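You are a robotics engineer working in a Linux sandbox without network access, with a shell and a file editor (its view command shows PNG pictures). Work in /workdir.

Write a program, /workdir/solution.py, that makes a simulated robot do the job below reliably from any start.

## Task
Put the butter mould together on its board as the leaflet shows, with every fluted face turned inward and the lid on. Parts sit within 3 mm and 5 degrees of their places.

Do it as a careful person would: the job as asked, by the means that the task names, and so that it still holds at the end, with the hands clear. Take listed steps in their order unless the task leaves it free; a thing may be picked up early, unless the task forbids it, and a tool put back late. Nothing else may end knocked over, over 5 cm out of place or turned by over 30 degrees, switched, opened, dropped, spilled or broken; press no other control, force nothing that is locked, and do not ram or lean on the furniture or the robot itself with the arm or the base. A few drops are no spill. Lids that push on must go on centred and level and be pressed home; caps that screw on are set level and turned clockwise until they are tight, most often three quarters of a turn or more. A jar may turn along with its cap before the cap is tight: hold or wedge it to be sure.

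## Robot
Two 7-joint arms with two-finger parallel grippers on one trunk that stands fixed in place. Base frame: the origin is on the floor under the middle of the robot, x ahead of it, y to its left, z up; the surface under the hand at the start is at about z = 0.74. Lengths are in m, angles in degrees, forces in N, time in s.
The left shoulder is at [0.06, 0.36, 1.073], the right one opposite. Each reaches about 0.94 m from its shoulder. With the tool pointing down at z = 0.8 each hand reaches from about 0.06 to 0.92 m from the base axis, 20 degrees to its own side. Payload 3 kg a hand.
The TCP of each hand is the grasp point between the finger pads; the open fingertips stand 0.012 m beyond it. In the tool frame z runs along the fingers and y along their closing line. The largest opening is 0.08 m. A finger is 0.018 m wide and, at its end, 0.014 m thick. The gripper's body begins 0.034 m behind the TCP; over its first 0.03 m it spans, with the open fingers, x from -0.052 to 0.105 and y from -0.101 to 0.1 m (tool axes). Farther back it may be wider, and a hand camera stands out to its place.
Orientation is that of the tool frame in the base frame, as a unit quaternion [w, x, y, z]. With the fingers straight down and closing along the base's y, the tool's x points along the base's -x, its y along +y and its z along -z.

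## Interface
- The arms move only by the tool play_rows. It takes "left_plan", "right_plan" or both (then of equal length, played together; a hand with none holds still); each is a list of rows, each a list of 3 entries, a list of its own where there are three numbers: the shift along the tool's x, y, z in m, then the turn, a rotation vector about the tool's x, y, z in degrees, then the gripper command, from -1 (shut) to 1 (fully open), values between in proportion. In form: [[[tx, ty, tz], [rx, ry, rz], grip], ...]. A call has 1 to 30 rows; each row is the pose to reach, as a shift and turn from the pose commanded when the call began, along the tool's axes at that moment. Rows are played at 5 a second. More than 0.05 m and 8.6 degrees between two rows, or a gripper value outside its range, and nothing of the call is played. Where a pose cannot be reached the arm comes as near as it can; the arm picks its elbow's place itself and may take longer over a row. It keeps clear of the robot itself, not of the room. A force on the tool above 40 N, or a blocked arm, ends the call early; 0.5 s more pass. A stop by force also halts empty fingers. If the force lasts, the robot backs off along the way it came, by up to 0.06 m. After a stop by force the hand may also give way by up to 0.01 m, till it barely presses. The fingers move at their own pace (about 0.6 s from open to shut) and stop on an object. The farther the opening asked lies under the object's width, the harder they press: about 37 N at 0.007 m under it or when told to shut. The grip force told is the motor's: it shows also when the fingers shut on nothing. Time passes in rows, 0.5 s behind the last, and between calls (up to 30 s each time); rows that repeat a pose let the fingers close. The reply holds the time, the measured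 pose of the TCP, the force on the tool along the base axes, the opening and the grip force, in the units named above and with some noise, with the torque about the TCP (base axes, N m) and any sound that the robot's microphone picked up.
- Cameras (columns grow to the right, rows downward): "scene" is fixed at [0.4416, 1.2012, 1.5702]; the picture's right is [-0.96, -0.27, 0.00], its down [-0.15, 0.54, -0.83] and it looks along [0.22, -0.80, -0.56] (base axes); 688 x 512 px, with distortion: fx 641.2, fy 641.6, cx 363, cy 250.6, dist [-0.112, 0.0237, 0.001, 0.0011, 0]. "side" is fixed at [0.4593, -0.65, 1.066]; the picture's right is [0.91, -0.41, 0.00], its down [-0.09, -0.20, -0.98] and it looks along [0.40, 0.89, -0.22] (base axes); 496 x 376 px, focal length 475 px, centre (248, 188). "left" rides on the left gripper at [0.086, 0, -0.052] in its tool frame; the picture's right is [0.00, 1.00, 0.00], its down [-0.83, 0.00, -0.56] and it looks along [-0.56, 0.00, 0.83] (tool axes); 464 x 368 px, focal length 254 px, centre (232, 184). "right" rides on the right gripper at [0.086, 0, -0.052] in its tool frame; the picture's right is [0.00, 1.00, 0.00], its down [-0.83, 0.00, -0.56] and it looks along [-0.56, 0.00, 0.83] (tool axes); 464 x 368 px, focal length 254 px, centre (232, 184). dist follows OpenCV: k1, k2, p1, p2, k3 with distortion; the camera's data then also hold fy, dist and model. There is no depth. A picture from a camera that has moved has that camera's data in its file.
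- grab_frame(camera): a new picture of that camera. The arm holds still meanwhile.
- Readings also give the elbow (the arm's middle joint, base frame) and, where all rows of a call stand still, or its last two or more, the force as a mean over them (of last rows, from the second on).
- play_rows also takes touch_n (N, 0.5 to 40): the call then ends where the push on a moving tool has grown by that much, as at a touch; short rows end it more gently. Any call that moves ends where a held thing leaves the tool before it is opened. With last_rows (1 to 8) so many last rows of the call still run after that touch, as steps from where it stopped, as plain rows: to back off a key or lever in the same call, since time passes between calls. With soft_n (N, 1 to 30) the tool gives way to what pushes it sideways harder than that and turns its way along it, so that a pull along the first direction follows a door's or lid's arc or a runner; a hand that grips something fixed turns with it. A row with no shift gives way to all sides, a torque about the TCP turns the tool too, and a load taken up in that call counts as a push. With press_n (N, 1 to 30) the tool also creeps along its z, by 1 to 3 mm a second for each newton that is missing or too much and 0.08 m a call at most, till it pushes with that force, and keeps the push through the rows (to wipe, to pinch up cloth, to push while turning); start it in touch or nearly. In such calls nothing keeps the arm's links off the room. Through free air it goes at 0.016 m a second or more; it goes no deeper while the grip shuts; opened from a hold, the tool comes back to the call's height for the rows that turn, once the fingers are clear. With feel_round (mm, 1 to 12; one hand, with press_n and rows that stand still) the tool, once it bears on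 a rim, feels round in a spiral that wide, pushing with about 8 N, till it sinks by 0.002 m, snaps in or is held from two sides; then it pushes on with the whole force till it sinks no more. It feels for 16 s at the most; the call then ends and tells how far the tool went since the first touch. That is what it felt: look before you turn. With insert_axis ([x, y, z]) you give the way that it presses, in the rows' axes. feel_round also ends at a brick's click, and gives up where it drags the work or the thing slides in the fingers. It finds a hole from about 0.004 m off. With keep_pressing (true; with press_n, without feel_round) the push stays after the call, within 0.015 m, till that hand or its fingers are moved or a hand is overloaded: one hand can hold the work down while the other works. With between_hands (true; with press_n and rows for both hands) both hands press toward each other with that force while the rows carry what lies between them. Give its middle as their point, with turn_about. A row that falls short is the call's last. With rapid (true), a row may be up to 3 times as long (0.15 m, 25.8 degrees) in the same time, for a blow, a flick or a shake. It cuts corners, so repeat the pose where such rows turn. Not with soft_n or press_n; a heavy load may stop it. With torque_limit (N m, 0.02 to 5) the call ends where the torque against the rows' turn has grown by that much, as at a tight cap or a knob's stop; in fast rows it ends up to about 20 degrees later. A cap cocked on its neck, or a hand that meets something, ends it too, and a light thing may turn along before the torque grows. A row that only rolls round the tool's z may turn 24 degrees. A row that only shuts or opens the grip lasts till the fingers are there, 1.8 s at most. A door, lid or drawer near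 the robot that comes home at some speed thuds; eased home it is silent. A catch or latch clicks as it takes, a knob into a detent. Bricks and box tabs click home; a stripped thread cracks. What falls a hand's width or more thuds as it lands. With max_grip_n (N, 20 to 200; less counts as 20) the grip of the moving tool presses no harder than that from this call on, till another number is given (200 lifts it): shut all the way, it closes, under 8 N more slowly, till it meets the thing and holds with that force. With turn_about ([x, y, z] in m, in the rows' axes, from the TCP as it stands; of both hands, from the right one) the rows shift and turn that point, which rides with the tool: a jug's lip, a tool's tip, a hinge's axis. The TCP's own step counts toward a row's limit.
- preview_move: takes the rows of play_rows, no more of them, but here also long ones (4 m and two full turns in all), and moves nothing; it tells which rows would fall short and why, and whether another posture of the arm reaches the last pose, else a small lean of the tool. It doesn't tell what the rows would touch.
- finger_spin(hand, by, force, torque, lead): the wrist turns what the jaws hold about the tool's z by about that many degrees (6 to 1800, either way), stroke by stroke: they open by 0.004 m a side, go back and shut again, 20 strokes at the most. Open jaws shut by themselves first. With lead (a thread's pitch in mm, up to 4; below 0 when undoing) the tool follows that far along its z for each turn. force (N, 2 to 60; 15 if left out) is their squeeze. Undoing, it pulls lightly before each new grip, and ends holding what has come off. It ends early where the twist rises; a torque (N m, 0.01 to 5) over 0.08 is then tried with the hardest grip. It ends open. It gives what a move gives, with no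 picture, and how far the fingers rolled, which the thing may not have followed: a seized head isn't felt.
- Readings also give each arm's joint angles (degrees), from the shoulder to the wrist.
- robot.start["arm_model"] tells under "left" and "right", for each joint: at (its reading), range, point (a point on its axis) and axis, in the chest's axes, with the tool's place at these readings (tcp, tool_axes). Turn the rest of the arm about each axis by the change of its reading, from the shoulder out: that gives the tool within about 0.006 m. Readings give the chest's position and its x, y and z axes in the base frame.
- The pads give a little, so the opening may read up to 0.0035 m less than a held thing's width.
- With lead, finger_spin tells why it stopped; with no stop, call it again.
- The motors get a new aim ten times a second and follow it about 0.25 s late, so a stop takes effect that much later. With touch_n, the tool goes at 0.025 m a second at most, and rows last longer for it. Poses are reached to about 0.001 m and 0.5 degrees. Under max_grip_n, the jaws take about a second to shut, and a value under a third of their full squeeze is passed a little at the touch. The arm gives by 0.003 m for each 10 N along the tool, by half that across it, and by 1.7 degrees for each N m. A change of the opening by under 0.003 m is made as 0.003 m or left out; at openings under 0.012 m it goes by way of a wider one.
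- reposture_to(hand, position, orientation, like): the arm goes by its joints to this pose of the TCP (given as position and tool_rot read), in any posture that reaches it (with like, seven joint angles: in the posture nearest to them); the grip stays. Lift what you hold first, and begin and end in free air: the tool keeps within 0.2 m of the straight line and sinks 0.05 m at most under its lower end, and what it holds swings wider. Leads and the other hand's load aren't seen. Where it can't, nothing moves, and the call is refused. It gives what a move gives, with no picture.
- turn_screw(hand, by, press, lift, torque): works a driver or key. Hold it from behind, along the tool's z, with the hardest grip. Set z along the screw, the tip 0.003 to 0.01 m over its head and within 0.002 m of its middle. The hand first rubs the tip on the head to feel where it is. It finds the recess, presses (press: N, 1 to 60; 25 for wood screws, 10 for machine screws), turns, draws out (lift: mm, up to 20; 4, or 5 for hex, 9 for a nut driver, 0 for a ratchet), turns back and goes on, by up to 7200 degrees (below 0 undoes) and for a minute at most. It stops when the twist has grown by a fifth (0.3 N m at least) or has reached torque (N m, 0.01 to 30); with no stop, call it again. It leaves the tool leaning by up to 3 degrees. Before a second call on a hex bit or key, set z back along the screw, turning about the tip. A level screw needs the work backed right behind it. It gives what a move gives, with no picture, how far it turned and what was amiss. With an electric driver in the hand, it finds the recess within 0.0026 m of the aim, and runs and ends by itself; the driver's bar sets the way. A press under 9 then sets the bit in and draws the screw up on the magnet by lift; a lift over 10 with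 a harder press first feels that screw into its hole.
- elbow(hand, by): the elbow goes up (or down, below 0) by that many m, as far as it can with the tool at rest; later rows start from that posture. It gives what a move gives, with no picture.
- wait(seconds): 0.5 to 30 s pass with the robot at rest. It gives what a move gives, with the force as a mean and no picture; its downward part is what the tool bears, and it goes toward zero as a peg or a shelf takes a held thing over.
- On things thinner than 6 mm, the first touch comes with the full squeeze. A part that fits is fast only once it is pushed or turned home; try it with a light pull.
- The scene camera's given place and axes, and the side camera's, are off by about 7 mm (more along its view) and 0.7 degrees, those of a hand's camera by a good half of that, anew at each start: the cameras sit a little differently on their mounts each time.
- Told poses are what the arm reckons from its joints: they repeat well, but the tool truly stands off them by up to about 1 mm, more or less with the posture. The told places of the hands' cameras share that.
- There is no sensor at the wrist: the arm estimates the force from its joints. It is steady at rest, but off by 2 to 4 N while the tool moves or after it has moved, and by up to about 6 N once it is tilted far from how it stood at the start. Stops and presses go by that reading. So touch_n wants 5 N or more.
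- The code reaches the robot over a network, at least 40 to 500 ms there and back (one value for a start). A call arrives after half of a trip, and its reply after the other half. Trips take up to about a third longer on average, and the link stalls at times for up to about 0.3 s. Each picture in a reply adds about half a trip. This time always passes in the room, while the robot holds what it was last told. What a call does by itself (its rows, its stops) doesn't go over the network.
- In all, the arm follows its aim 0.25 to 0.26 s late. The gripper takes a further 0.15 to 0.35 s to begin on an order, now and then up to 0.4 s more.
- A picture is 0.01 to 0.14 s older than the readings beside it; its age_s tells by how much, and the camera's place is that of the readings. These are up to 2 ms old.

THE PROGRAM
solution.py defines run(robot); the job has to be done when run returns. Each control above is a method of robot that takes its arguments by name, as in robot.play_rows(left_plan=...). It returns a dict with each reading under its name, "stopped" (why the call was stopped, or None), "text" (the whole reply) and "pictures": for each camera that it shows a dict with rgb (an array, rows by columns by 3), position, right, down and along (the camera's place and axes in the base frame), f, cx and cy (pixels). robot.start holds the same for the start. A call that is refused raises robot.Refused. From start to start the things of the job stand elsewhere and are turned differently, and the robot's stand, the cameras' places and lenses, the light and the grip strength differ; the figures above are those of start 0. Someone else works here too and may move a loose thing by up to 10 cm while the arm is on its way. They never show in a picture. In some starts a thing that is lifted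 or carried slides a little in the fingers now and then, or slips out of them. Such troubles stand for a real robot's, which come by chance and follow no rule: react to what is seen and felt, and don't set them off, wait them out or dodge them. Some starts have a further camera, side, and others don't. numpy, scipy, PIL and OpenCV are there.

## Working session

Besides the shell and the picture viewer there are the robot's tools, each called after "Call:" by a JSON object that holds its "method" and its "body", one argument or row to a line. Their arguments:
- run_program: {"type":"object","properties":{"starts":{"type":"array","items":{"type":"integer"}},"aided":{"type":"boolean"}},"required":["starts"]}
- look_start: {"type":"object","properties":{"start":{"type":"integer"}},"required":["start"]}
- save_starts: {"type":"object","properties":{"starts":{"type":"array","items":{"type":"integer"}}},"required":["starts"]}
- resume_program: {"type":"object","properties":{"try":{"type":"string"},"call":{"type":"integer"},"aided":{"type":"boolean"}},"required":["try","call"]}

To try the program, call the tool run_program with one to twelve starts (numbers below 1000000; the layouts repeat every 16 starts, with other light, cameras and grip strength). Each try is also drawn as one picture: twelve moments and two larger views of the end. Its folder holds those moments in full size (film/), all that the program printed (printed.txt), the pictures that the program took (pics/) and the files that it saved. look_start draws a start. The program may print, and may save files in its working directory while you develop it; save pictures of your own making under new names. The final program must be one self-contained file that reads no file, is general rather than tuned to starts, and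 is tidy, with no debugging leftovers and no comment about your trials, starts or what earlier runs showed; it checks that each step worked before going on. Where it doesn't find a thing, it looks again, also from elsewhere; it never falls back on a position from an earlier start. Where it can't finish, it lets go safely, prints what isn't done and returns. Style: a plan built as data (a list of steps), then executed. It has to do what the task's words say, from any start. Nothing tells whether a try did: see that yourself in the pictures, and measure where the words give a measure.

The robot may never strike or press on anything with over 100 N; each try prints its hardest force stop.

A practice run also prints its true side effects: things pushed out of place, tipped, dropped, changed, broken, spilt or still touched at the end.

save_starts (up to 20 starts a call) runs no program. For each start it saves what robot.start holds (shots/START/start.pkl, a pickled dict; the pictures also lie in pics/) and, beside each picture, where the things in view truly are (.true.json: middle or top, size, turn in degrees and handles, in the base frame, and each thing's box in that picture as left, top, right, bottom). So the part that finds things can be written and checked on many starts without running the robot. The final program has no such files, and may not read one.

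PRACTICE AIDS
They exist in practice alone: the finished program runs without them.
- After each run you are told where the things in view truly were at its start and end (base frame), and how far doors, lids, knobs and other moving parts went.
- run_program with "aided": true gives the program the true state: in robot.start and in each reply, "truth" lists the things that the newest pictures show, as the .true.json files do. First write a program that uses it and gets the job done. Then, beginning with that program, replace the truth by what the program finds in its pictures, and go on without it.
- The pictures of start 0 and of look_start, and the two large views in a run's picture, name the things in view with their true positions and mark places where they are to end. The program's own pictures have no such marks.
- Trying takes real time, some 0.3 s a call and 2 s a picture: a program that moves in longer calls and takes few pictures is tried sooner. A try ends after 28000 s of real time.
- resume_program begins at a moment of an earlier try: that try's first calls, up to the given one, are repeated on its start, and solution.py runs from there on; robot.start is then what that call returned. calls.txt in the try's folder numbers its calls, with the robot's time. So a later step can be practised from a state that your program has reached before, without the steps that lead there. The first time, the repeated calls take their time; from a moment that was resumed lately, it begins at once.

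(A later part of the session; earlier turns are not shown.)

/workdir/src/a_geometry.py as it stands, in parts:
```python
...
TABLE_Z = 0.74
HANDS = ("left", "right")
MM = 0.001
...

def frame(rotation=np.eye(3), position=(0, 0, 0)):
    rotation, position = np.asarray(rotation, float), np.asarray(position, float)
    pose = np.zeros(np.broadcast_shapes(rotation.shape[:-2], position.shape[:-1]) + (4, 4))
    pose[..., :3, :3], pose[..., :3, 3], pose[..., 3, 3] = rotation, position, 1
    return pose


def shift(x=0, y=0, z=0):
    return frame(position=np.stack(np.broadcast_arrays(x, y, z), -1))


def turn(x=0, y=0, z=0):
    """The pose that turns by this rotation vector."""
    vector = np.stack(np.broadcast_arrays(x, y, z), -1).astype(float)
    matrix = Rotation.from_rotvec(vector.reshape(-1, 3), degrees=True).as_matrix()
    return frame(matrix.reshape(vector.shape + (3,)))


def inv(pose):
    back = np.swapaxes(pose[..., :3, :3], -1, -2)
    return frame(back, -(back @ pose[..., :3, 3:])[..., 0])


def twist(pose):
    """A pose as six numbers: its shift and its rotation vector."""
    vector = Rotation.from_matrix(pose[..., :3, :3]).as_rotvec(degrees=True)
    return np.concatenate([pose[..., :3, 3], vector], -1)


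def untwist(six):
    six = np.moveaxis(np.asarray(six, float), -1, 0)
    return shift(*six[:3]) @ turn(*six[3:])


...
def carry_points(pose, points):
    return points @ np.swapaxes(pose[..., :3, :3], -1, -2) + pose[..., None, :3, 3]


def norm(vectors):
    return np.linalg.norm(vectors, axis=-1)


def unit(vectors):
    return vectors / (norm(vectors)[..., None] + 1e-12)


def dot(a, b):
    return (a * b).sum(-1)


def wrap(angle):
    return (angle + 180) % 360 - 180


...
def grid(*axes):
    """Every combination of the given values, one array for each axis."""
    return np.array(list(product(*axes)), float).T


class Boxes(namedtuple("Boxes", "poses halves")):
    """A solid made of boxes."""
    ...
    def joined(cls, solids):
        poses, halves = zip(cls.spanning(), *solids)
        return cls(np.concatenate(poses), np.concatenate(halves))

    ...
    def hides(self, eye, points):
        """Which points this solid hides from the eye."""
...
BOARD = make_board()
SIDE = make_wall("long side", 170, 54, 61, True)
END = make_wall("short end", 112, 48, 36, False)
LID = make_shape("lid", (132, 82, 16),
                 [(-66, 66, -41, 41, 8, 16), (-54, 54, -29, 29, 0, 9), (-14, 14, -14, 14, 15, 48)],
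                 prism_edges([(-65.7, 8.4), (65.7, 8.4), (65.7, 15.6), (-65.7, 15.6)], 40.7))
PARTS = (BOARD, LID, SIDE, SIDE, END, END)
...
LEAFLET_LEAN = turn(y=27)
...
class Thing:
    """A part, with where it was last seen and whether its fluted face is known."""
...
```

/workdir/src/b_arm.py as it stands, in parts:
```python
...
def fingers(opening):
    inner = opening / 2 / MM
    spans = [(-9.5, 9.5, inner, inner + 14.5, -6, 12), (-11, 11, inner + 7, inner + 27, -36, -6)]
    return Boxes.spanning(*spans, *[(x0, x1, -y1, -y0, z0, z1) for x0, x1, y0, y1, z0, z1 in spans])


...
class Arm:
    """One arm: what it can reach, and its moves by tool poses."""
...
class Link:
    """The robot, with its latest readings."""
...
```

View /workdir/dev/m.png

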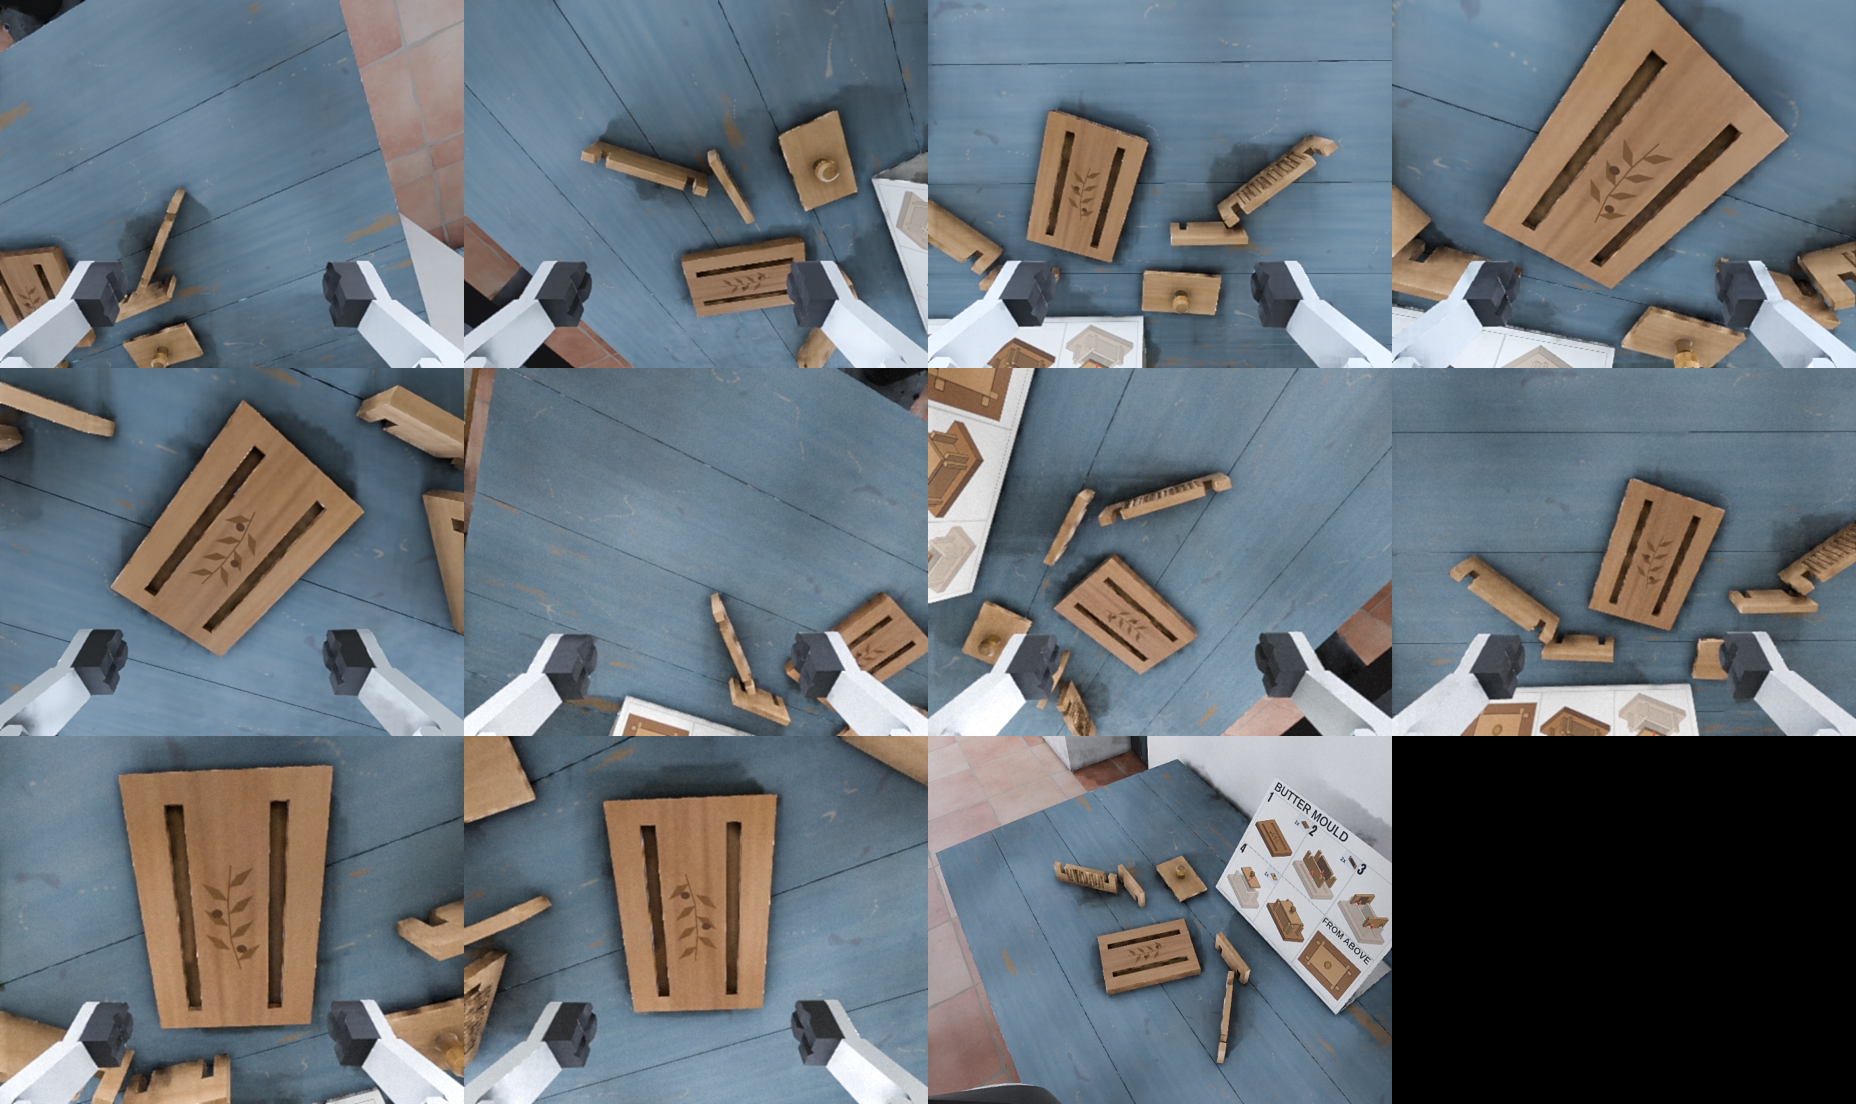

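Call:
{"method": "run_program", "body": {
  "starts": [4,5,6,7,8,9,10,11,12,13,14,15],
  "aided": true
}}

```text
start 4: the program ran to its end; ended at 75 s after 32 calls; force stops 0; side effects: none; picture: runs/008_start4/film.png
truly, at the start (base frame, m): mould board middle [0.711, 0.145, 0.75], turned -135.0 degrees; long mould side middle [0.656, 0.407, 0.767], turned -114.0 degrees; long mould side middle [0.801, -0.107, 0.767], turned 84.0 degrees; short mould end middle [0.593, -0.105, 0.764], turned 59.0 degrees; short mould end middle [0.895, 0.165, 0.764], turned 105.0 degrees; mould lid middle [0.84, 0.372, 0.764], turned 10.0 degrees
truly, at the end (base frame, m): mould board middle [0.711, 0.145, 0.75], turned -135.0 degrees; long mould side middle [0.656, 0.407, 0.767], turned -114.0 degrees; long mould side middle [0.801, -0.107, 0.767], turned 84.0 degrees; short mould end middle [0.593, -0.105, 0.764], turned 59.0 degrees; short mould end middle [0.895, 0.165, 0.764], turned 105.0 degrees; mould lid middle [0.84, 0.372, 0.764], turned 10.0 degrees

start 5: the program ran to its end; ended at 70 s after 32 calls; force stops 0; side effects: none; picture: runs/008_start5/film.png
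truly, at the start (base frame, m): mould board middle [0.707, 0.062, 0.75], turned -176.0 degrees; long mould side middle [0.68, 0.238, 0.767], turned -110.0 degrees; long mould side middle [0.757, -0.129, 0.767], turned 50.0 degrees; short mould end middle [0.609, -0.12, 0.764], turned 124.0 degrees; short mould end middle [0.9, 0.1, 0.764], turned 38.0 degrees; mould lid middle [0.793, 0.382, 0.764], turned -85.0 degrees
truly, at the end (base frame, m): mould board middle [0.707, 0.062, 0.75], turned -176.0 degrees; long mould side middle [0.68, 0.238, 0.767], turned -110.0 degrees; long mould side middle [0.757, -0.129, 0.767], turned 50.0 degrees; short mould end middle [0.609, -0.12, 0.764], turned 124.0 degrees; short mould end middle [0.9, 0.1, 0.764], turned 38.0 degrees; mould lid middle [0.793, 0.382, 0.764], turned -85.0 degrees

start 6: the program ran to its end; ended at 72 s after 32 calls; force stops 0; side effects: none; picture: runs/008_start6/film.png
truly, at the start (base frame, m): mould board middle [0.724, 0.127, 0.75], turned 92.0 degrees; long mould side middle [0.757, 0.403, 0.767], turned -80.0 degrees; long mould side middle [0.789, -0.144, 0.767], turned 118.0 degrees; short mould end middle [0.656, -0.165, 0.764], turned 98.0 degrees; short mould end middle [0.584, 0.117, 0.764], turned -85.0 degrees; mould lid middle [0.884, 0.412, 0.764], turned 89.0 degrees
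truly, at the end (base frame, m): mould board middle [0.724, 0.127, 0.75], turned 92.0 degrees; long mould side middle [0.757, 0.403, 0.767], turned -80.0 degrees; long mould side middle [0.789, -0.144, 0.767], turned 118.0 degrees; short mould end middle [0.656, -0.165, 0.764], turned 98.0 degrees; short mould end middle [0.584, 0.117, 0.764], turned -85.0 degrees; mould lid middle [0.884, 0.412, 0.764], turned 89.0 degrees

start 7: the program ran to its end; ended at 80 s after 32 calls; force stops 0; side effects: none; picture: runs/008_start7/film.png
truly, at the start (base frame, m): mould board middle [0.54, 0.026, 0.75], turned 45.0 degrees; long mould side middle [0.702, 0.123, 0.767], turned -84.0 degrees; long mould side middle [0.857, -0.282, 0.767], turned 53.0 degrees; short mould end middle [0.882, -0.097, 0.764], turned -103.0 degrees; short mould end middle [0.617, 0.309, 0.764], turned 55.0 degrees; mould lid middle [0.81, 0.096, 0.764], turned -78.0 degrees
truly, at the end (base frame, m): mould board middle [0.54, 0.026, 0.75], turned 45.0 degrees; long mould side middle [0.702, 0.123, 0.767], turned -84.0 degrees; long mould side middle [0.857, -0.282, 0.767], turned 53.0 degrees; short mould end middle [0.882, -0.097, 0.764], turned -103.0 degrees; short mould end middle [0.617, 0.309, 0.764], turned 55.0 degrees; mould lid middle [0.81, 0.096, 0.764], turned -78.0 degrees

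start 8: the program ran to its end; ended at 82 s after 32 calls; force stops 0; side effects: none; picture: runs/008_start8/film.png
truly, at the start (base frame, m): mould board middle [0.781, 0.048, 0.75], turned -76.0 degrees; long mould side middle [0.673, 0.33, 0.767], turned -74.0 degrees; long mould side middle [0.765, -0.219, 0.767], turned 110.0 degrees; short mould end middle [0.626, -0.058, 0.764], turned -85.0 degrees; short mould end middle [0.829, 0.228, 0.764], turned 11.0 degrees; mould lid middle [0.951, 0.328, 0.764], turned 153.0 degrees
truly, at the end (base frame, m): mould board middle [0.781, 0.048, 0.75], turned -76.0 degrees; long mould side middle [0.673, 0.33, 0.767], turned -74.0 degrees; long mould side middle [0.765, -0.219, 0.767], turned 110.0 degrees; short mould end middle [0.626, -0.058, 0.764], turned -85.0 degrees; short mould end middle [0.829, 0.228, 0.764], turned 11.0 degrees; mould lid middle [0.951, 0.328, 0.764], turned 153.0 degrees

start 9: the program ran to its end; ended at 71 s after 32 calls; force stops 0; side effects: none; picture: runs/008_start9/film.png
truly, at the start (base frame, m): mould board middle [0.682, 0.093, 0.75], turned -38.0 degrees; long mould side middle [0.656, 0.359, 0.767], turned -118.0 degrees; long mould side middle [0.694, -0.139, 0.767], turned 90.0 degrees; short mould end middle [0.924, 0.132, 0.764], turned -124.0 degrees; short mould end middle [0.765, 0.286, 0.764], turned 88.0 degrees; mould lid middle [0.905, 0.343, 0.764], turned -154.0 degrees
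truly, at the end (base frame, m): mould board middle [0.682, 0.093, 0.75], turned -38.0 degrees; long mould side middle [0.656, 0.359, 0.767], turned -118.0 degrees; long mould side middle [0.694, -0.139, 0.767], turned 90.0 degrees; short mould end middle [0.924, 0.132, 0.764], turned -124.0 degrees; short mould end middle [0.765, 0.286, 0.764], turned 88.0 degrees; mould lid middle [0.905, 0.343, 0.764], turned -154.0 degrees

start 10: the program ran to its end; ended at 70 s after 32 calls; force stops 0; side effects: none; picture: runs/008_start10/film.png
truly, at the start (base frame, m): mould board middle [0.767, 0.016, 0.75], turned -93.0 degrees; long mould side middle [0.671, 0.281, 0.767], turned -71.0 degrees; long mould side middle [0.835, -0.212, 0.767], turned 97.0 degrees; short mould end middle [0.783, -0.194, 0.764], turned 102.0 degrees; short mould end middle [0.606, -0.007, 0.764], turned -85.0 degrees; mould lid middle [0.801, 0.207, 0.764], turned -87.0 degrees
truly, at the end (base frame, m): mould board middle [0.767, 0.016, 0.75], turned -93.0 degrees; long mould side middle [0.671, 0.281, 0.767], turned -71.0 degrees; long mould side middle [0.835, -0.212, 0.767], turned 97.0 degrees; short mould end middle [0.783, -0.194, 0.764], turned 102.0 degrees; short mould end middle [0.606, -0.007, 0.764], turned -85.0 degrees; mould lid middle [0.801, 0.207, 0.764], turned -87.0 degrees

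start 11: the program ran to its end; ended at 71 s after 32 calls; force stops 0; side effects: none; picture: runs/008_start11/film.png
truly, at the start (base frame, m): mould board middle [0.657, 0.071, 0.75], turned -33.0 degrees; long mould side middle [0.631, 0.309, 0.767], turned -91.0 degrees; long mould side middle [0.819, -0.244, 0.767], turned 62.0 degrees; short mould end middle [0.658, -0.193, 0.764], turned -94.0 degrees; short mould end middle [0.707, 0.321, 0.764], turned 117.0 degrees; mould lid middle [0.936, 0.233, 0.764], turned 164.0 degrees
truly, at the end (base frame, m): mould board middle [0.657, 0.071, 0.75], turned -33.0 degrees; long mould side middle [0.631, 0.309, 0.767], turned -91.0 degrees; long mould side middle [0.819, -0.244, 0.767], turned 62.0 degrees; short mould end middle [0.658, -0.193, 0.764], turned -94.0 degrees; short mould end middle [0.707, 0.321, 0.764], turned 117.0 degrees; mould lid middle [0.936, 0.233, 0.764], turned 164.0 degrees

start 12: the program ran to its end; ended at 72 s after 32 calls; force stops 0; side effects: none; picture: runs/008_start12/film.png
truly, at the start (base frame, m): mould board middle [0.807, -0.06, 0.75], turned -52.0 degrees; long mould side middle [0.627, 0.207, 0.767], turned -82.0 degrees; long mould side middle [0.8, -0.285, 0.767], turned 118.0 degrees; short mould end middle [0.561, -0.036, 0.764], turned -149.0 degrees; short mould end middle [0.715, 0.254, 0.764], turned -79.0 degrees; mould lid middle [0.924, 0.246, 0.764], turned 118.0 degrees
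truly, at the end (base frame, m): mould board middle [0.807, -0.06, 0.75], turned -52.0 degrees; long mould side middle [0.627, 0.207, 0.767], turned -82.0 degrees; long mould side middle [0.8, -0.285, 0.767], turned 118.0 degrees; short mould end middle [0.561, -0.036, 0.764], turned -149.0 degrees; short mould end middle [0.715, 0.254, 0.764], turned -79.0 degrees; mould lid middle [0.924, 0.246, 0.764], turned 118.0 degrees

start 13: the program ran to its end; ended at 76 s after 32 calls; force stops 0; side effects: none; picture: runs/008_start13/film.png
truly, at the start (base frame, m): mould board middle [0.587, -0.113, 0.75], turned 76.0 degrees; long mould side middle [0.603, 0.262, 0.767], turned -74.0 degrees; long mould side middle [0.811, -0.224, 0.767], turned 45.0 degrees; short mould end middle [0.768, -0.065, 0.764], turned -18.0 degrees; short mould end middle [0.624, 0.102, 0.764], turned -77.0 degrees; mould lid middle [0.806, 0.322, 0.764], turned -166.0 degrees
truly, at the end (base frame, m): mould board middle [0.587, -0.113, 0.75], turned 76.0 degrees; long mould side middle [0.603, 0.262, 0.767], turned -74.0 degrees; long mould side middle [0.811, -0.224, 0.767], turned 45.0 degrees; short mould end middle [0.768, -0.065, 0.764], turned -18.0 degrees; short mould end middle [0.624, 0.102, 0.764], turned -77.0 degrees; mould lid middle [0.806, 0.322, 0.764], turned -166.0 degrees

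start 14: the program ran to its end; ended at 74 s after 32 calls; force stops 0; side effects: none; picture: runs/008_start14/film.png
truly, at the start (base frame, m): mould board middle [0.603, 0.038, 0.75], turned -55.0 degrees; long mould side middle [0.734, 0.293, 0.767], turned -61.0 degrees; long mould side middle [0.699, -0.214, 0.767], turned 75.0 degrees; short mould end middle [0.88, -0.101, 0.764], turned -63.0 degrees; short mould end middle [0.829, 0.203, 0.764], turned 119.0 degrees; mould lid middle [0.855, 0.348, 0.764], turned 95.0 degrees
truly, at the end (base frame, m): mould board middle [0.603, 0.038, 0.75], turned -55.0 degrees; long mould side middle [0.734, 0.293, 0.767], turned -61.0 degrees; long mould side middle [0.699, -0.214, 0.767], turned 75.0 degrees; short mould end middle [0.88, -0.101, 0.764], turned -63.0 degrees; short mould end middle [0.829, 0.203, 0.764], turned 119.0 degrees; mould lid middle [0.855, 0.348, 0.764], turned 95.0 degrees

start 15: the program ran to its end; ended at 75 s after 32 calls; force stops 0; side effects: none; picture: runs/008_start15/film.png
truly, at the start (base frame, m): mould board middle [0.656, -0.027, 0.75], turned -11.0 degrees; long mould side middle [0.714, 0.169, 0.767], turned -94.0 degrees; long mould side middle [0.759, -0.283, 0.767], turned 96.0 degrees; short mould end middle [0.892, -0.185, 0.764], turned 128.0 degrees; short mould end middle [0.588, 0.194, 0.764], turned 166.0 degrees; mould lid middle [0.817, 0.299, 0.764], turned 53.0 degrees
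truly, at the end (base frame, m): mould board middle [0.656, -0.027, 0.75], turned -11.0 degrees; long mould side middle [0.714, 0.169, 0.767], turned -94.0 degrees; long mould side middle [0.759, -0.283, 0.767], turned 96.0 degrees; short mould end middle [0.892, -0.185, 0.764], turned 128.0 degrees; short mould end middle [0.588, 0.194, 0.764], turned 166.0 degrees; mould lid middle [0.817, 0.299, 0.764], turned 53.0 degrees
```

```bash
cd /workdir; cat > src/c_vision.py <<'E'
# ---------------------------------------------------------------- seeing

# How a thing may have moved: the spread of a twist (shift, turn) about a frame.
Freedom = namedtuple("Freedom", "frame spread")
Outline = namedtuple("Outline", "points pixels normals outer")
MOUNT_SPREAD = np.array([4 * MM] * 3 + [0.4] * 3)
POSTURE_SPREAD = np.array([0.4 * MM] * 3 + [0.05] * 3)
NOISE = np.random.default_rng(0)


def resting(thing, slack, angle, lift=0.7 * MM, tilt=0.1):
    return Freedom(shift(*thing.middle), np.array([slack, slack, lift, tilt, tilt, angle]))


def lookup(image, pixels):
    """An image's values at (..., 2) pixel places; 0 outside it."""
    flat = pixels.reshape(-1, 2).astype(np.float32)
    padded = np.concatenate([flat, np.zeros((512 - len(flat) % 512, 2), np.float32)]).reshape(-1, 512, 2)
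    values = cv2.remap(image, padded, None, cv2.INTER_LINEAR)
    return values.reshape((-1,) + image.shape[2:])[:len(flat)].reshape(pixels.shape[:-1] + image.shape[2:])


class Camera:
    """What has been learnt of a camera: how it sits on its mount, and the table's tone in it."""

    def __init__(self):
        self.mount, self.tones = np.eye(4), []


class View:
    """A picture with its camera's place. The solid 'hand' is the gripper that shows in it."""

    def __init__(self, camera, picture, hand):
        self.camera, self.hand, self.nudge = camera, hand, np.eye(4)
        axes = np.stack([picture["right"], picture["down"], picture["along"]], 1)
        self.told = frame(Rotation.from_matrix(axes).as_matrix(), picture["position"])
        self.focal, self.centre = picture["f"], np.array([picture["cx"], picture["cy"]]) - 0.5
        rgb = np.asarray(picture["rgb"], np.float32)
        self.size = np.array(rgb.shape[1::-1])
        red, _, blue = cv2.split(cv2.GaussianBlur(rgb, (0, 0), 0.8))
        self.tone, self.light = np.log((red + 2) / (blue + 2)), rgb.mean(2)
        self.channels = np.dstack([rgb[..., 0] - rgb[..., 2], self.light]) * (100 / np.median(self.light))
        self.clear = ~self.cover(hand, 4)

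    @property
    def pose(self):
        return self.told @ self.camera.mount @ self.nudge

    def project(self, points):
        local = carry_points(inv(self.pose), points)
        return local[..., :2] / np.maximum(local[..., 2:], 1e-3) * self.focal + self.centre

    def shows(self, pixels, border=3):
        return ((pixels >= border) & (pixels < self.size - 1 - border)).all(-1)

    def cover(self, solid, margin):
        """The pixels that a solid covers, with a margin."""
        mask = np.zeros(self.size[::-1], np.uint8)
        for pose, half in zip(*solid):
            corners = self.project(carry_points(pose, grid(*[(-1, 1)] * 3).T * half))
            cv2.fillConvexPoly(mask, cv2.convexHull(np.clip(corners, -5e3, 5e3).round().astype(np.int32)), 1)
        return cv2.dilate(mask, np.ones((2 * margin + 1,) * 2, np.uint8)) > 0

    def note_table_tone(self):
        spots = self.project(grid(np.arange(0.45, 0.95, 0.01), np.arange(-0.45, 0.5, 0.01), [TABLE_Z]).T)
        spots = spots[lookup(self.clear.astype(np.float32), spots) > 0.5]
        self.camera.tones.append(np.percentile(lookup(self.tone, spots), 40))

    def wood(self):
        """1 where the picture shows wood, -1 where it shows the table, else 0."""
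        tone = self.tone - np.median(self.camera.tones)
        return ((tone > 0.7) * 1.0 - (tone < 0.3)).astype(np.float32) * (self.clear & (self.light > 18))

    def outline(self, thing, others):
        """The samples on a thing's edges that this picture should show."""
        edges, eye = thing.shape.edges, self.pose[:3, 3]
        sight = carry_points(inv(thing.pose), eye[None]) - edges.points
        a, b = dot(edges.face_a, unit(sight)), dot(edges.face_b, unit(sight))
        outer = np.where(edges.rim, a > 0, (a > 0) != (b > 0))
        crease = (np.minimum(a, b) > 0.2) & (norm(sight) < 0.13)
        outward = np.where(edges.rim[:, None], edges.face_b, edges.face_a + edges.face_b)
        points = carry_points(thing.pose, edges.points)
        pixels = self.project(points)
        run, out = (self.project(carry_points(thing.pose, edges.points + 0.1 * MM * way)) - pixels
                    for way in (edges.along, outward))
        normals = unit(run)[:, ::-1] * (1, -1)
        normals *= np.where(dot(normals, out) < 0, -1, 1)[:, None]
        keep = (outer | crease) & self.shows(pixels) & (abs(dot(edges.along, unit(sight))) < 0.97)
        front = Boxes.joined([self.hand, *[other.solid for other in others if other is not thing]])
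        front = Boxes.joined([Boxes(front.poses, front.halves + 0.7 * MM), thing.solid])
        keep[keep] = ~front.hides(eye, points[keep])
        return Outline(points[keep], pixels[keep], normals[keep], outer[keep])

    def edge_strength(self, outline, offsets):
        """How much of an edge lies at each offset along the samples' normals."""
        normals = outline.normals[:, None, None]
        spots = (outline.pixels[:, None, None] + normals * offsets[:, None, None]
                 + normals[..., ::-1] * (1, -1) * np.array([-1.5, 0, 1.5])[:, None])
        drop = (lookup(self.channels, spots - normals) - lookup(self.channels, spots + normals)).mean(2)
        warm, light = drop[..., 0], drop[..., 1]
        strength = np.where(outline.outer[:, None],
                            np.hypot(np.maximum(warm, 0), 0.6 * light) + 0.5 * np.minimum(warm, 0), 0.6 * abs(light))
        return np.maximum(strength, 0) * self.shows(spots[:, :, 1], 2)

    def nearest_edges(self, outline, reach):
        """For each sample: the offset of the edge nearby, in pixels, and how far to trust it."""
        offsets = np.arange(-reach - 0.5, reach + 0.6, 0.25)
        strength = self.edge_strength(outline, offsets)
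        peaks = (strength[:, 1:-1] >= strength[:, :-2]) & (strength[:, 1:-1] > strength[:, 2:])
        best = (peaks * strength[:, 1:-1] * np.exp(-0.5 * (offsets[1:-1] / reach) ** 2)).argmax(1)
        rows = np.arange(len(best))
        before, at, after = (strength[rows, best + k] for k in range(3))
        offset = offsets[best + 1] + 0.125 * np.clip((before - after) / (before - 2 * at + after - 1e-6), -1, 1)
        return offset, peaks[rows, best] * np.clip((at - 5) / 20, 0, 1)

    def slopes(self, outline, about):
        """Pixels that each sample moves along its normal for each unit of a twist about a frame."""
        local = carry_points(inv(self.pose), outline.points)
        depth = local[:, 2:]
        pull = np.hstack([outline.normals, -dot(outline.normals, local[:, :2])[:, None] / depth]) * self.focal / depth
        pull = pull @ self.pose[:3, :3].T @ about[:3, :3]
        return np.hstack([pull, np.radians(np.cross(carry_points(inv(about), outline.points), pull))])


def displace(thing, about, six):
    thing.pose = about @ untwist(six) @ inv(about) @ thing.pose


def seek(views, thing, freedom, others):
    """Bring a thing's pose near the best match of its edges, anywhere within its freedom."""
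    for scale in (1, 0.5, 0.25, 0.1):
        trials = NOISE.normal(size=(2500, 6)) * freedom.spread * scale
        trials[0] = 0
        score = -0.5 * (trials / freedom.spread) ** 2 @ np.full(6, 0.3)
        for view in views:
            outline = view.outline(thing, others)
            if len(outline.points):
                moved = trials @ view.slopes(outline, freedom.frame).T
                reach = int(np.clip(3 * moved.std(), 3, 60))
                strength = np.minimum(view.edge_strength(outline, np.arange(-reach, reach + 1.0)) / 40, 1)
                strength = cv2.GaussianBlur(strength, (0, 1), max(0.5, reach / 14))
                index = np.clip(np.round(moved).astype(int) + reach, 0, 2 * reach)
                score += (strength / (strength.max() + 1e-6))[np.arange(len(strength)), index].sum(1)
        displace(thing, freedom.frame, trials[score.argmax()])


def fit(views, freedoms, others, calibrate=False, reaches=(3, 2, 1.5, 1.5)):
    """Fit the things' edges to the pictures; with calibrate, the cameras' mounts as well."""
    spreads = {thing: freedom.spread for thing, freedom in freedoms.items()}
    totals = {thing: np.zeros(6) for thing in freedoms}
    for view in views if calibrate else ():
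        spreads[view], totals[view] = POSTURE_SPREAD, twist(view.nudge)
        spreads[view.camera], totals[view.camera] = MOUNT_SPREAD, twist(view.camera.mount)
    place = {key: slice(6 * i, 6 * i + 6) for i, key in enumerate(spreads)}
    prior = np.concatenate(list(spreads.values())) ** -2.0
    for reach in reaches:
        slopes, offsets, trusts = [np.zeros((0, len(prior)))], [[]], [[]]
        for view, (thing, freedom) in product(views, freedoms.items()):
            outline = view.outline(thing, others)
            offset, trust = view.nearest_edges(outline, reach)
            rows = np.zeros((len(offset), len(prior)))
            rows[:, place[thing]] = view.slopes(outline, freedom.frame)
            if calibrate:
                rows[:, place[view]] = rows[:, place[view.camera]] = -view.slopes(outline, view.pose)
            slopes.append(rows), offsets.append(offset), trusts.append(trust * np.where(outline.outer, 1, 0.5))
        slopes, offsets, trusts = map(np.concatenate, (slopes, offsets, trusts))
        step, total = np.zeros(len(prior)), np.concatenate(list(totals.values()))
        for width in (reach, reach / 2, reach / 3):
            weighted = slopes.T * trusts / (1 + ((offsets - slopes @ step) / width) ** 2)
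            step = np.linalg.solve(weighted @ slopes + np.diag(prior), weighted @ offsets - prior * total)
        for key, where in place.items():
            totals[key] = totals[key] + step[where]
            if key in freedoms:
                displace(key, freedoms[key].frame, step[where])
            else:
                setattr(key, "nudge" if key in views else "mount", untwist(totals[key]))


def match(views, thing, others):
    """How well the pictures bear a thing's pose out (1 at best), and by how many samples."""
    hits = spills = count = 0
    for view in views:
        outline = view.outline(thing, others)
        offset, trust = view.nearest_edges(outline, 2)
        inside = lookup(view.wood(), outline.pixels - 2.5 * outline.normals)
        hits += ((abs(offset) < 1.1) * np.minimum(2 * trust, 1))[outline.outer].sum()
        spills += (inside[outline.outer] < -0.5).sum()
        count += outline.outer.sum()
    return (hits - 2 * spills) / max(count, 12), count


def settle(views, thing, freedom, others):
    """Seek and fit one thing. Returns its match."""
    seek(views, thing, freedom, others)
    fit(views, {thing: freedom}, others)
    return match(views, thing, others)[0]


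def fluting(views, thing, others):
    """Above 0 where a wall's +y face shows flutes or its other face none; near 0 if unseen."""
    length, _, height = thing.shape.size
    half = length / 2 - 0.036
    verdict = 0
    for view, side in product(views, (1, -1)):
        local = grid(np.linspace(-half, half, 60), [side * 0.006], height - np.arange(0.01, 0.036, 0.005)).T
        points = carry_points(thing.pose, local)
        pixels = view.project(points)
        pitch = norm(pixels[-5] - pixels[0]) / (2 * half) * 0.0087
        slant = side * unit(view.pose[:3, 3] - thing.middle) @ thing.pose[:3, 1]
        front = Boxes.joined([view.hand, *[other.solid for other in others if other is not thing]])
        seen = (view.shows(pixels) & ~front.hides(view.pose[:3, 3], points)).reshape(60, 5).all(0)
        if slant < 0.3 or pitch < 3.5 or norm(pixels[4] - pixels[0]) < 4 or seen.sum() < 3:
            continue
        stripes = np.log(lookup(view.light, pixels).reshape(60, 5)[:, seen].mean(1) + 5)
        ripple = stripes - cv2.GaussianBlur(stripes[None], (0, 1), 0.005 / (2 * half / 59))[0]
        verdict += side * np.clip(np.log(np.median(abs(ripple)) / 0.03 + 1e-6), -1, 1)
    return verdict


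# ---------------------------------------------------------------- finding

CELL = 0.0025
MAP_X, MAP_Y = np.arange(0.33, 1.12, CELL), np.arange(-0.65, 0.7, CELL)


def wood_map(views, woods, z):
    """For each cell of a level plane: near 1 if all views see wood there, below 0 if some see table."""
    cells = np.stack(np.broadcast_arrays(MAP_X[:, None], MAP_Y, z), -1)
    seen = np.array([lookup(wood, view.project(cells)) for view, wood in zip(views, woods)])
    wood, table = np.maximum(seen, 0).sum(0), np.maximum(-seen, 0).sum(0)
    return (wood - 2.5 * table) / (wood + table + 1)


def rectangles(level, length, width, count):
    """The places (x, y, yaw) where a rectangle of wood fits a map best."""
    radius = int(np.hypot(length, width) / 2 / CELL) + 6
    x, y = np.mgrid[-radius:radius + 1, -radius:radius + 1] * CELL
    yaws, scores = np.arange(0, 180, 4), []
    for yaw in np.radians(yaws):
        beyond = np.maximum(abs(x * np.cos(yaw) + y * np.sin(yaw)) - length / 2,
                            abs(y * np.cos(yaw) - x * np.sin(yaw)) - width / 2)
        inside, ring = beyond < 0, (beyond > 0.002) & (beyond < 0.012)
        scores.append(cv2.filter2D(level, -1, (inside / inside.sum() - 0.5 * ring / ring.sum()).astype(np.float32)))
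    best, which = np.max(scores, 0), np.argmax(scores, 0)
    for _ in range(count):
        i, j = np.unravel_index(best.argmax(), best.shape)
        if best[i, j] > 0.15:
            yield MAP_X[i], MAP_Y[j], yaws[which[i, j]]
        best[max(i - 8, 0):i + 9, max(j - 8, 0):j + 9] = -1


def postures(shape):
    """The ways a part can rest on a level top: its pose over the spot, and its top's size and height."""
    length, thickness, height = shape.size
    yield np.eye(4), length, thickness, height
    if shape in (SIDE, END):
        for roll in (90, -90):
            yield shift(z=thickness / 2) @ turn(x=roll) @ shift(z=-height / 2), length, height, thickness


def find_on_table(views, shape, known):
    """Guesses at a part that rests on the table, from the wood that the known things don't explain."""
    woods = [view.wood() for view in views]
    for view, wood in zip(views, woods):
        wood[view.cover(Boxes.joined(thing.solid for thing in known), 2) & (wood > 0)] = 0
    for rest, length, width, top in postures(shape):
        for x, y, yaw in rectangles(wood_map(views, woods, TABLE_Z + top), length, width, 3):
            yield Thing(shape, shift(x, y, TABLE_Z) @ turn(z=yaw) @ rest)


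def find_leaflet(views):
    """The leaflet's frame, from its white border against the table; None if it isn't seen."""
    along = np.linspace(-0.2, 0.2, 15)
    rim = [(0, y, 0) for y in along] + [(0, y, z) for y in (-0.21, 0.21) for z in (0.02, 0.04, 0.06, 0.08)]
    inward = [(0, 0, 1)] * 15 + [(0, -y, 0) for y in (-1, 1) for _ in range(4)]
    paper, table = (carry_points(LEAFLET_LEAN, rim + np.multiply(inward, step)) for step in (0.007, -0.015))
    x, y, yaw = grid(np.arange(0.75, 1.15, 0.008), np.arange(-0.45, 0.45, 0.015), np.arange(-30, 31, 3))
    poses, score = shift(x, y, TABLE_Z) @ turn(z=yaw), 0
    for view in views:
        wood = view.wood()
        white = (view.clear & (wood == 0) & (view.light > 1.15 * np.median(view.light))).astype(np.float32)
        inside = lookup(white, view.project(carry_points(poses, paper)))
        outside = lookup(wood, view.project(carry_points(poses, table)))
        score = score + (inside * (outside < -0.5)).sum(1)
    return poses[score.argmax()] if score.max() > 12 else None


E
cat > dev/lib.py <<'E'
import pickle,glob,json,time,sys,os
SRC=''.join(open(f).read() for f in sorted(glob.glob('/workdir/src/[a-z]_*.py')))
exec(compile(SRC,'src','exec'))
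np.set_printoptions(suppress=True,linewidth=170,precision=3)
def load(run):
    log,dbg=pickle.load(open(run+'/log.pkl','rb'))
    class R: start=log[0][2]
    L=Link(R); A={h:Arm(L,h) for h in HANDS}; C={h:Camera() for h in HANDS}; V=[]
    for i,(n,k,r) in enumerate(log[1:]):
        L.readings.update(r)
        if n=='grab_frame' and k['camera'] in C:
            c=k['camera']; v=View(C[c],r['pictures'][c],fingers(A[c].width).at(A[c].pose)); v.rgb=r['pictures'][c]['rgb']; v.tool=A[c].pose; v.call=i+1; v.name=c; v.truth=r.get('truth'); V.append(v)
    return log,dbg,A,C,V
def draw(v,things,sc=2):
    im=cv2.resize(v.rgb,None,fx=sc,fy=sc,interpolation=cv2.INTER_CUBIC)
    for t in things:
        o=v.outline(t,things); off,tr=v.nearest_edges(o,2)
        for p,ou,f,w in zip(o.pixels,o.outer,off,tr):
            col=((0,255,0) if ou else (0,200,255)) if abs(f)<1.1 and w>.2 else (255,0,0)
            cv2.circle(im,tuple(((p+.5)*sc*8-4).astype(int)),11,col,-1,cv2.LINE_AA,3)
    return im
def mont(ims,name='/workdir/dev/m.png',cols=3,w=620):
    ims=[cv2.resize(i,(w,int(w*368/464)),interpolation=cv2.INTER_AREA) for i in ims]
    while len(ims)%cols: ims.append(ims[0]*0)
    cv2.imwrite(name,np.vstack([np.hstack(ims[k:k+cols]) for k in range(0,len(ims),cols)])[...,::-1])
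NAMES={'mould board':BOARD,'long mould side':SIDE,'short mould end':END,'mould lid':LID}
def truth(s):
    return [Thing(NAMES[t['name']],shift(*t['centre'][:2],.74)@turn(z=t['yaw'])) for t in json.load(open(f'/workdir/shots/{s%16}/pics/000_scene.true.json'))['things'] if t['name'] in NAMES]
E
cat > dev/t_find.py <<'E'
exec(open('/workdir/dev/lib.py').read())
for s in map(int,sys.argv[1:]):
    t0=time.time()
    log,_,A,C,V=load(glob.glob(f'runs/00[78]_start{s}')[0])
    S=[V[i] for i in (0,1,2,5,6,7)]
    for v in S: v.note_table_tone()
    known=[]; out=[]
    for shape in PARTS:
        c=[]
        for t in find_on_table(S,shape,known):
            c.append((settle(S,t,resting(t,.005,3),known),t))
        c.sort(key=lambda x:-x[0]); known.append(c[0][1])
        out.append('/'.join(f'{q:.2f}' for q,_ in c[:3]))
        if shape is BOARD:
            fit(V,{known[0]:resting(known[0],.01,3,1e-5,1e-3)},known,True,(10,7,4,2,1.5))
    fit(V,{t:resting(t,.01,3,1e-5,1e-3) for t in known},known,True)
    print(s,out,round(time.time()-t0,1),'s'); T=truth(s); o=[]
    for t in known:
        g=min((g for g in T if g.shape is t.shape),key=lambda g:norm(g.middle-t.middle)); e=twist(inv(g.pose)@t.pose)
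        o.append(f'{t.shape.name[:2]} {norm(e[:3])/MM:.1f}mm {wrap(2*e[5])/2:.1f}d q{match(V,t,known)[0]:.2f}'+(f' f{fluting(S,t,known)*(1 if abs(e[5])<90 else -1):.1f}' if not t.faced else ''))
    lf=find_leaflet(S)
    print('   ',' | '.join(o)); print('   ',[twist(c.mount)*[1e3,1e3,1e3,1,1,1] for c in C.values()],twist(lf)[[0,1,5]] if lf is not None else None)
mont([draw(v,known) for v in V[:9]])
E
python3 dev/t_find.py 0 3
```

```text
0 ['0.54/0.54/0.53', '0.97/0.55/0.09', '1.00/0.99/0.57', '0.99/0.57/0.49', '0.97/0.95/0.53', '0.95/0.53/0.50'] 8.2 sTraceback (most recent call last):
  File "/workdir/dev/t_find.py", line 20, in <module>
    o.append(f'{t.shape.name[:2]} {norm(e[:3])/MM:.1f}mm {wrap(2*e[5])/2:.1f}d q{match(V,t,known)[0]:.2f}'+(f' f{fluting(S,t,known)*(1 if abs(e[5])<90 else -1):.1f}' if not t.faced else ''))
                                                                                                                 ~~~~~~~^^^^^^^^^^^
  File "src", line 594, in fluting
ValueError: cannot reshape array of size 360 into shape (60,5)
```

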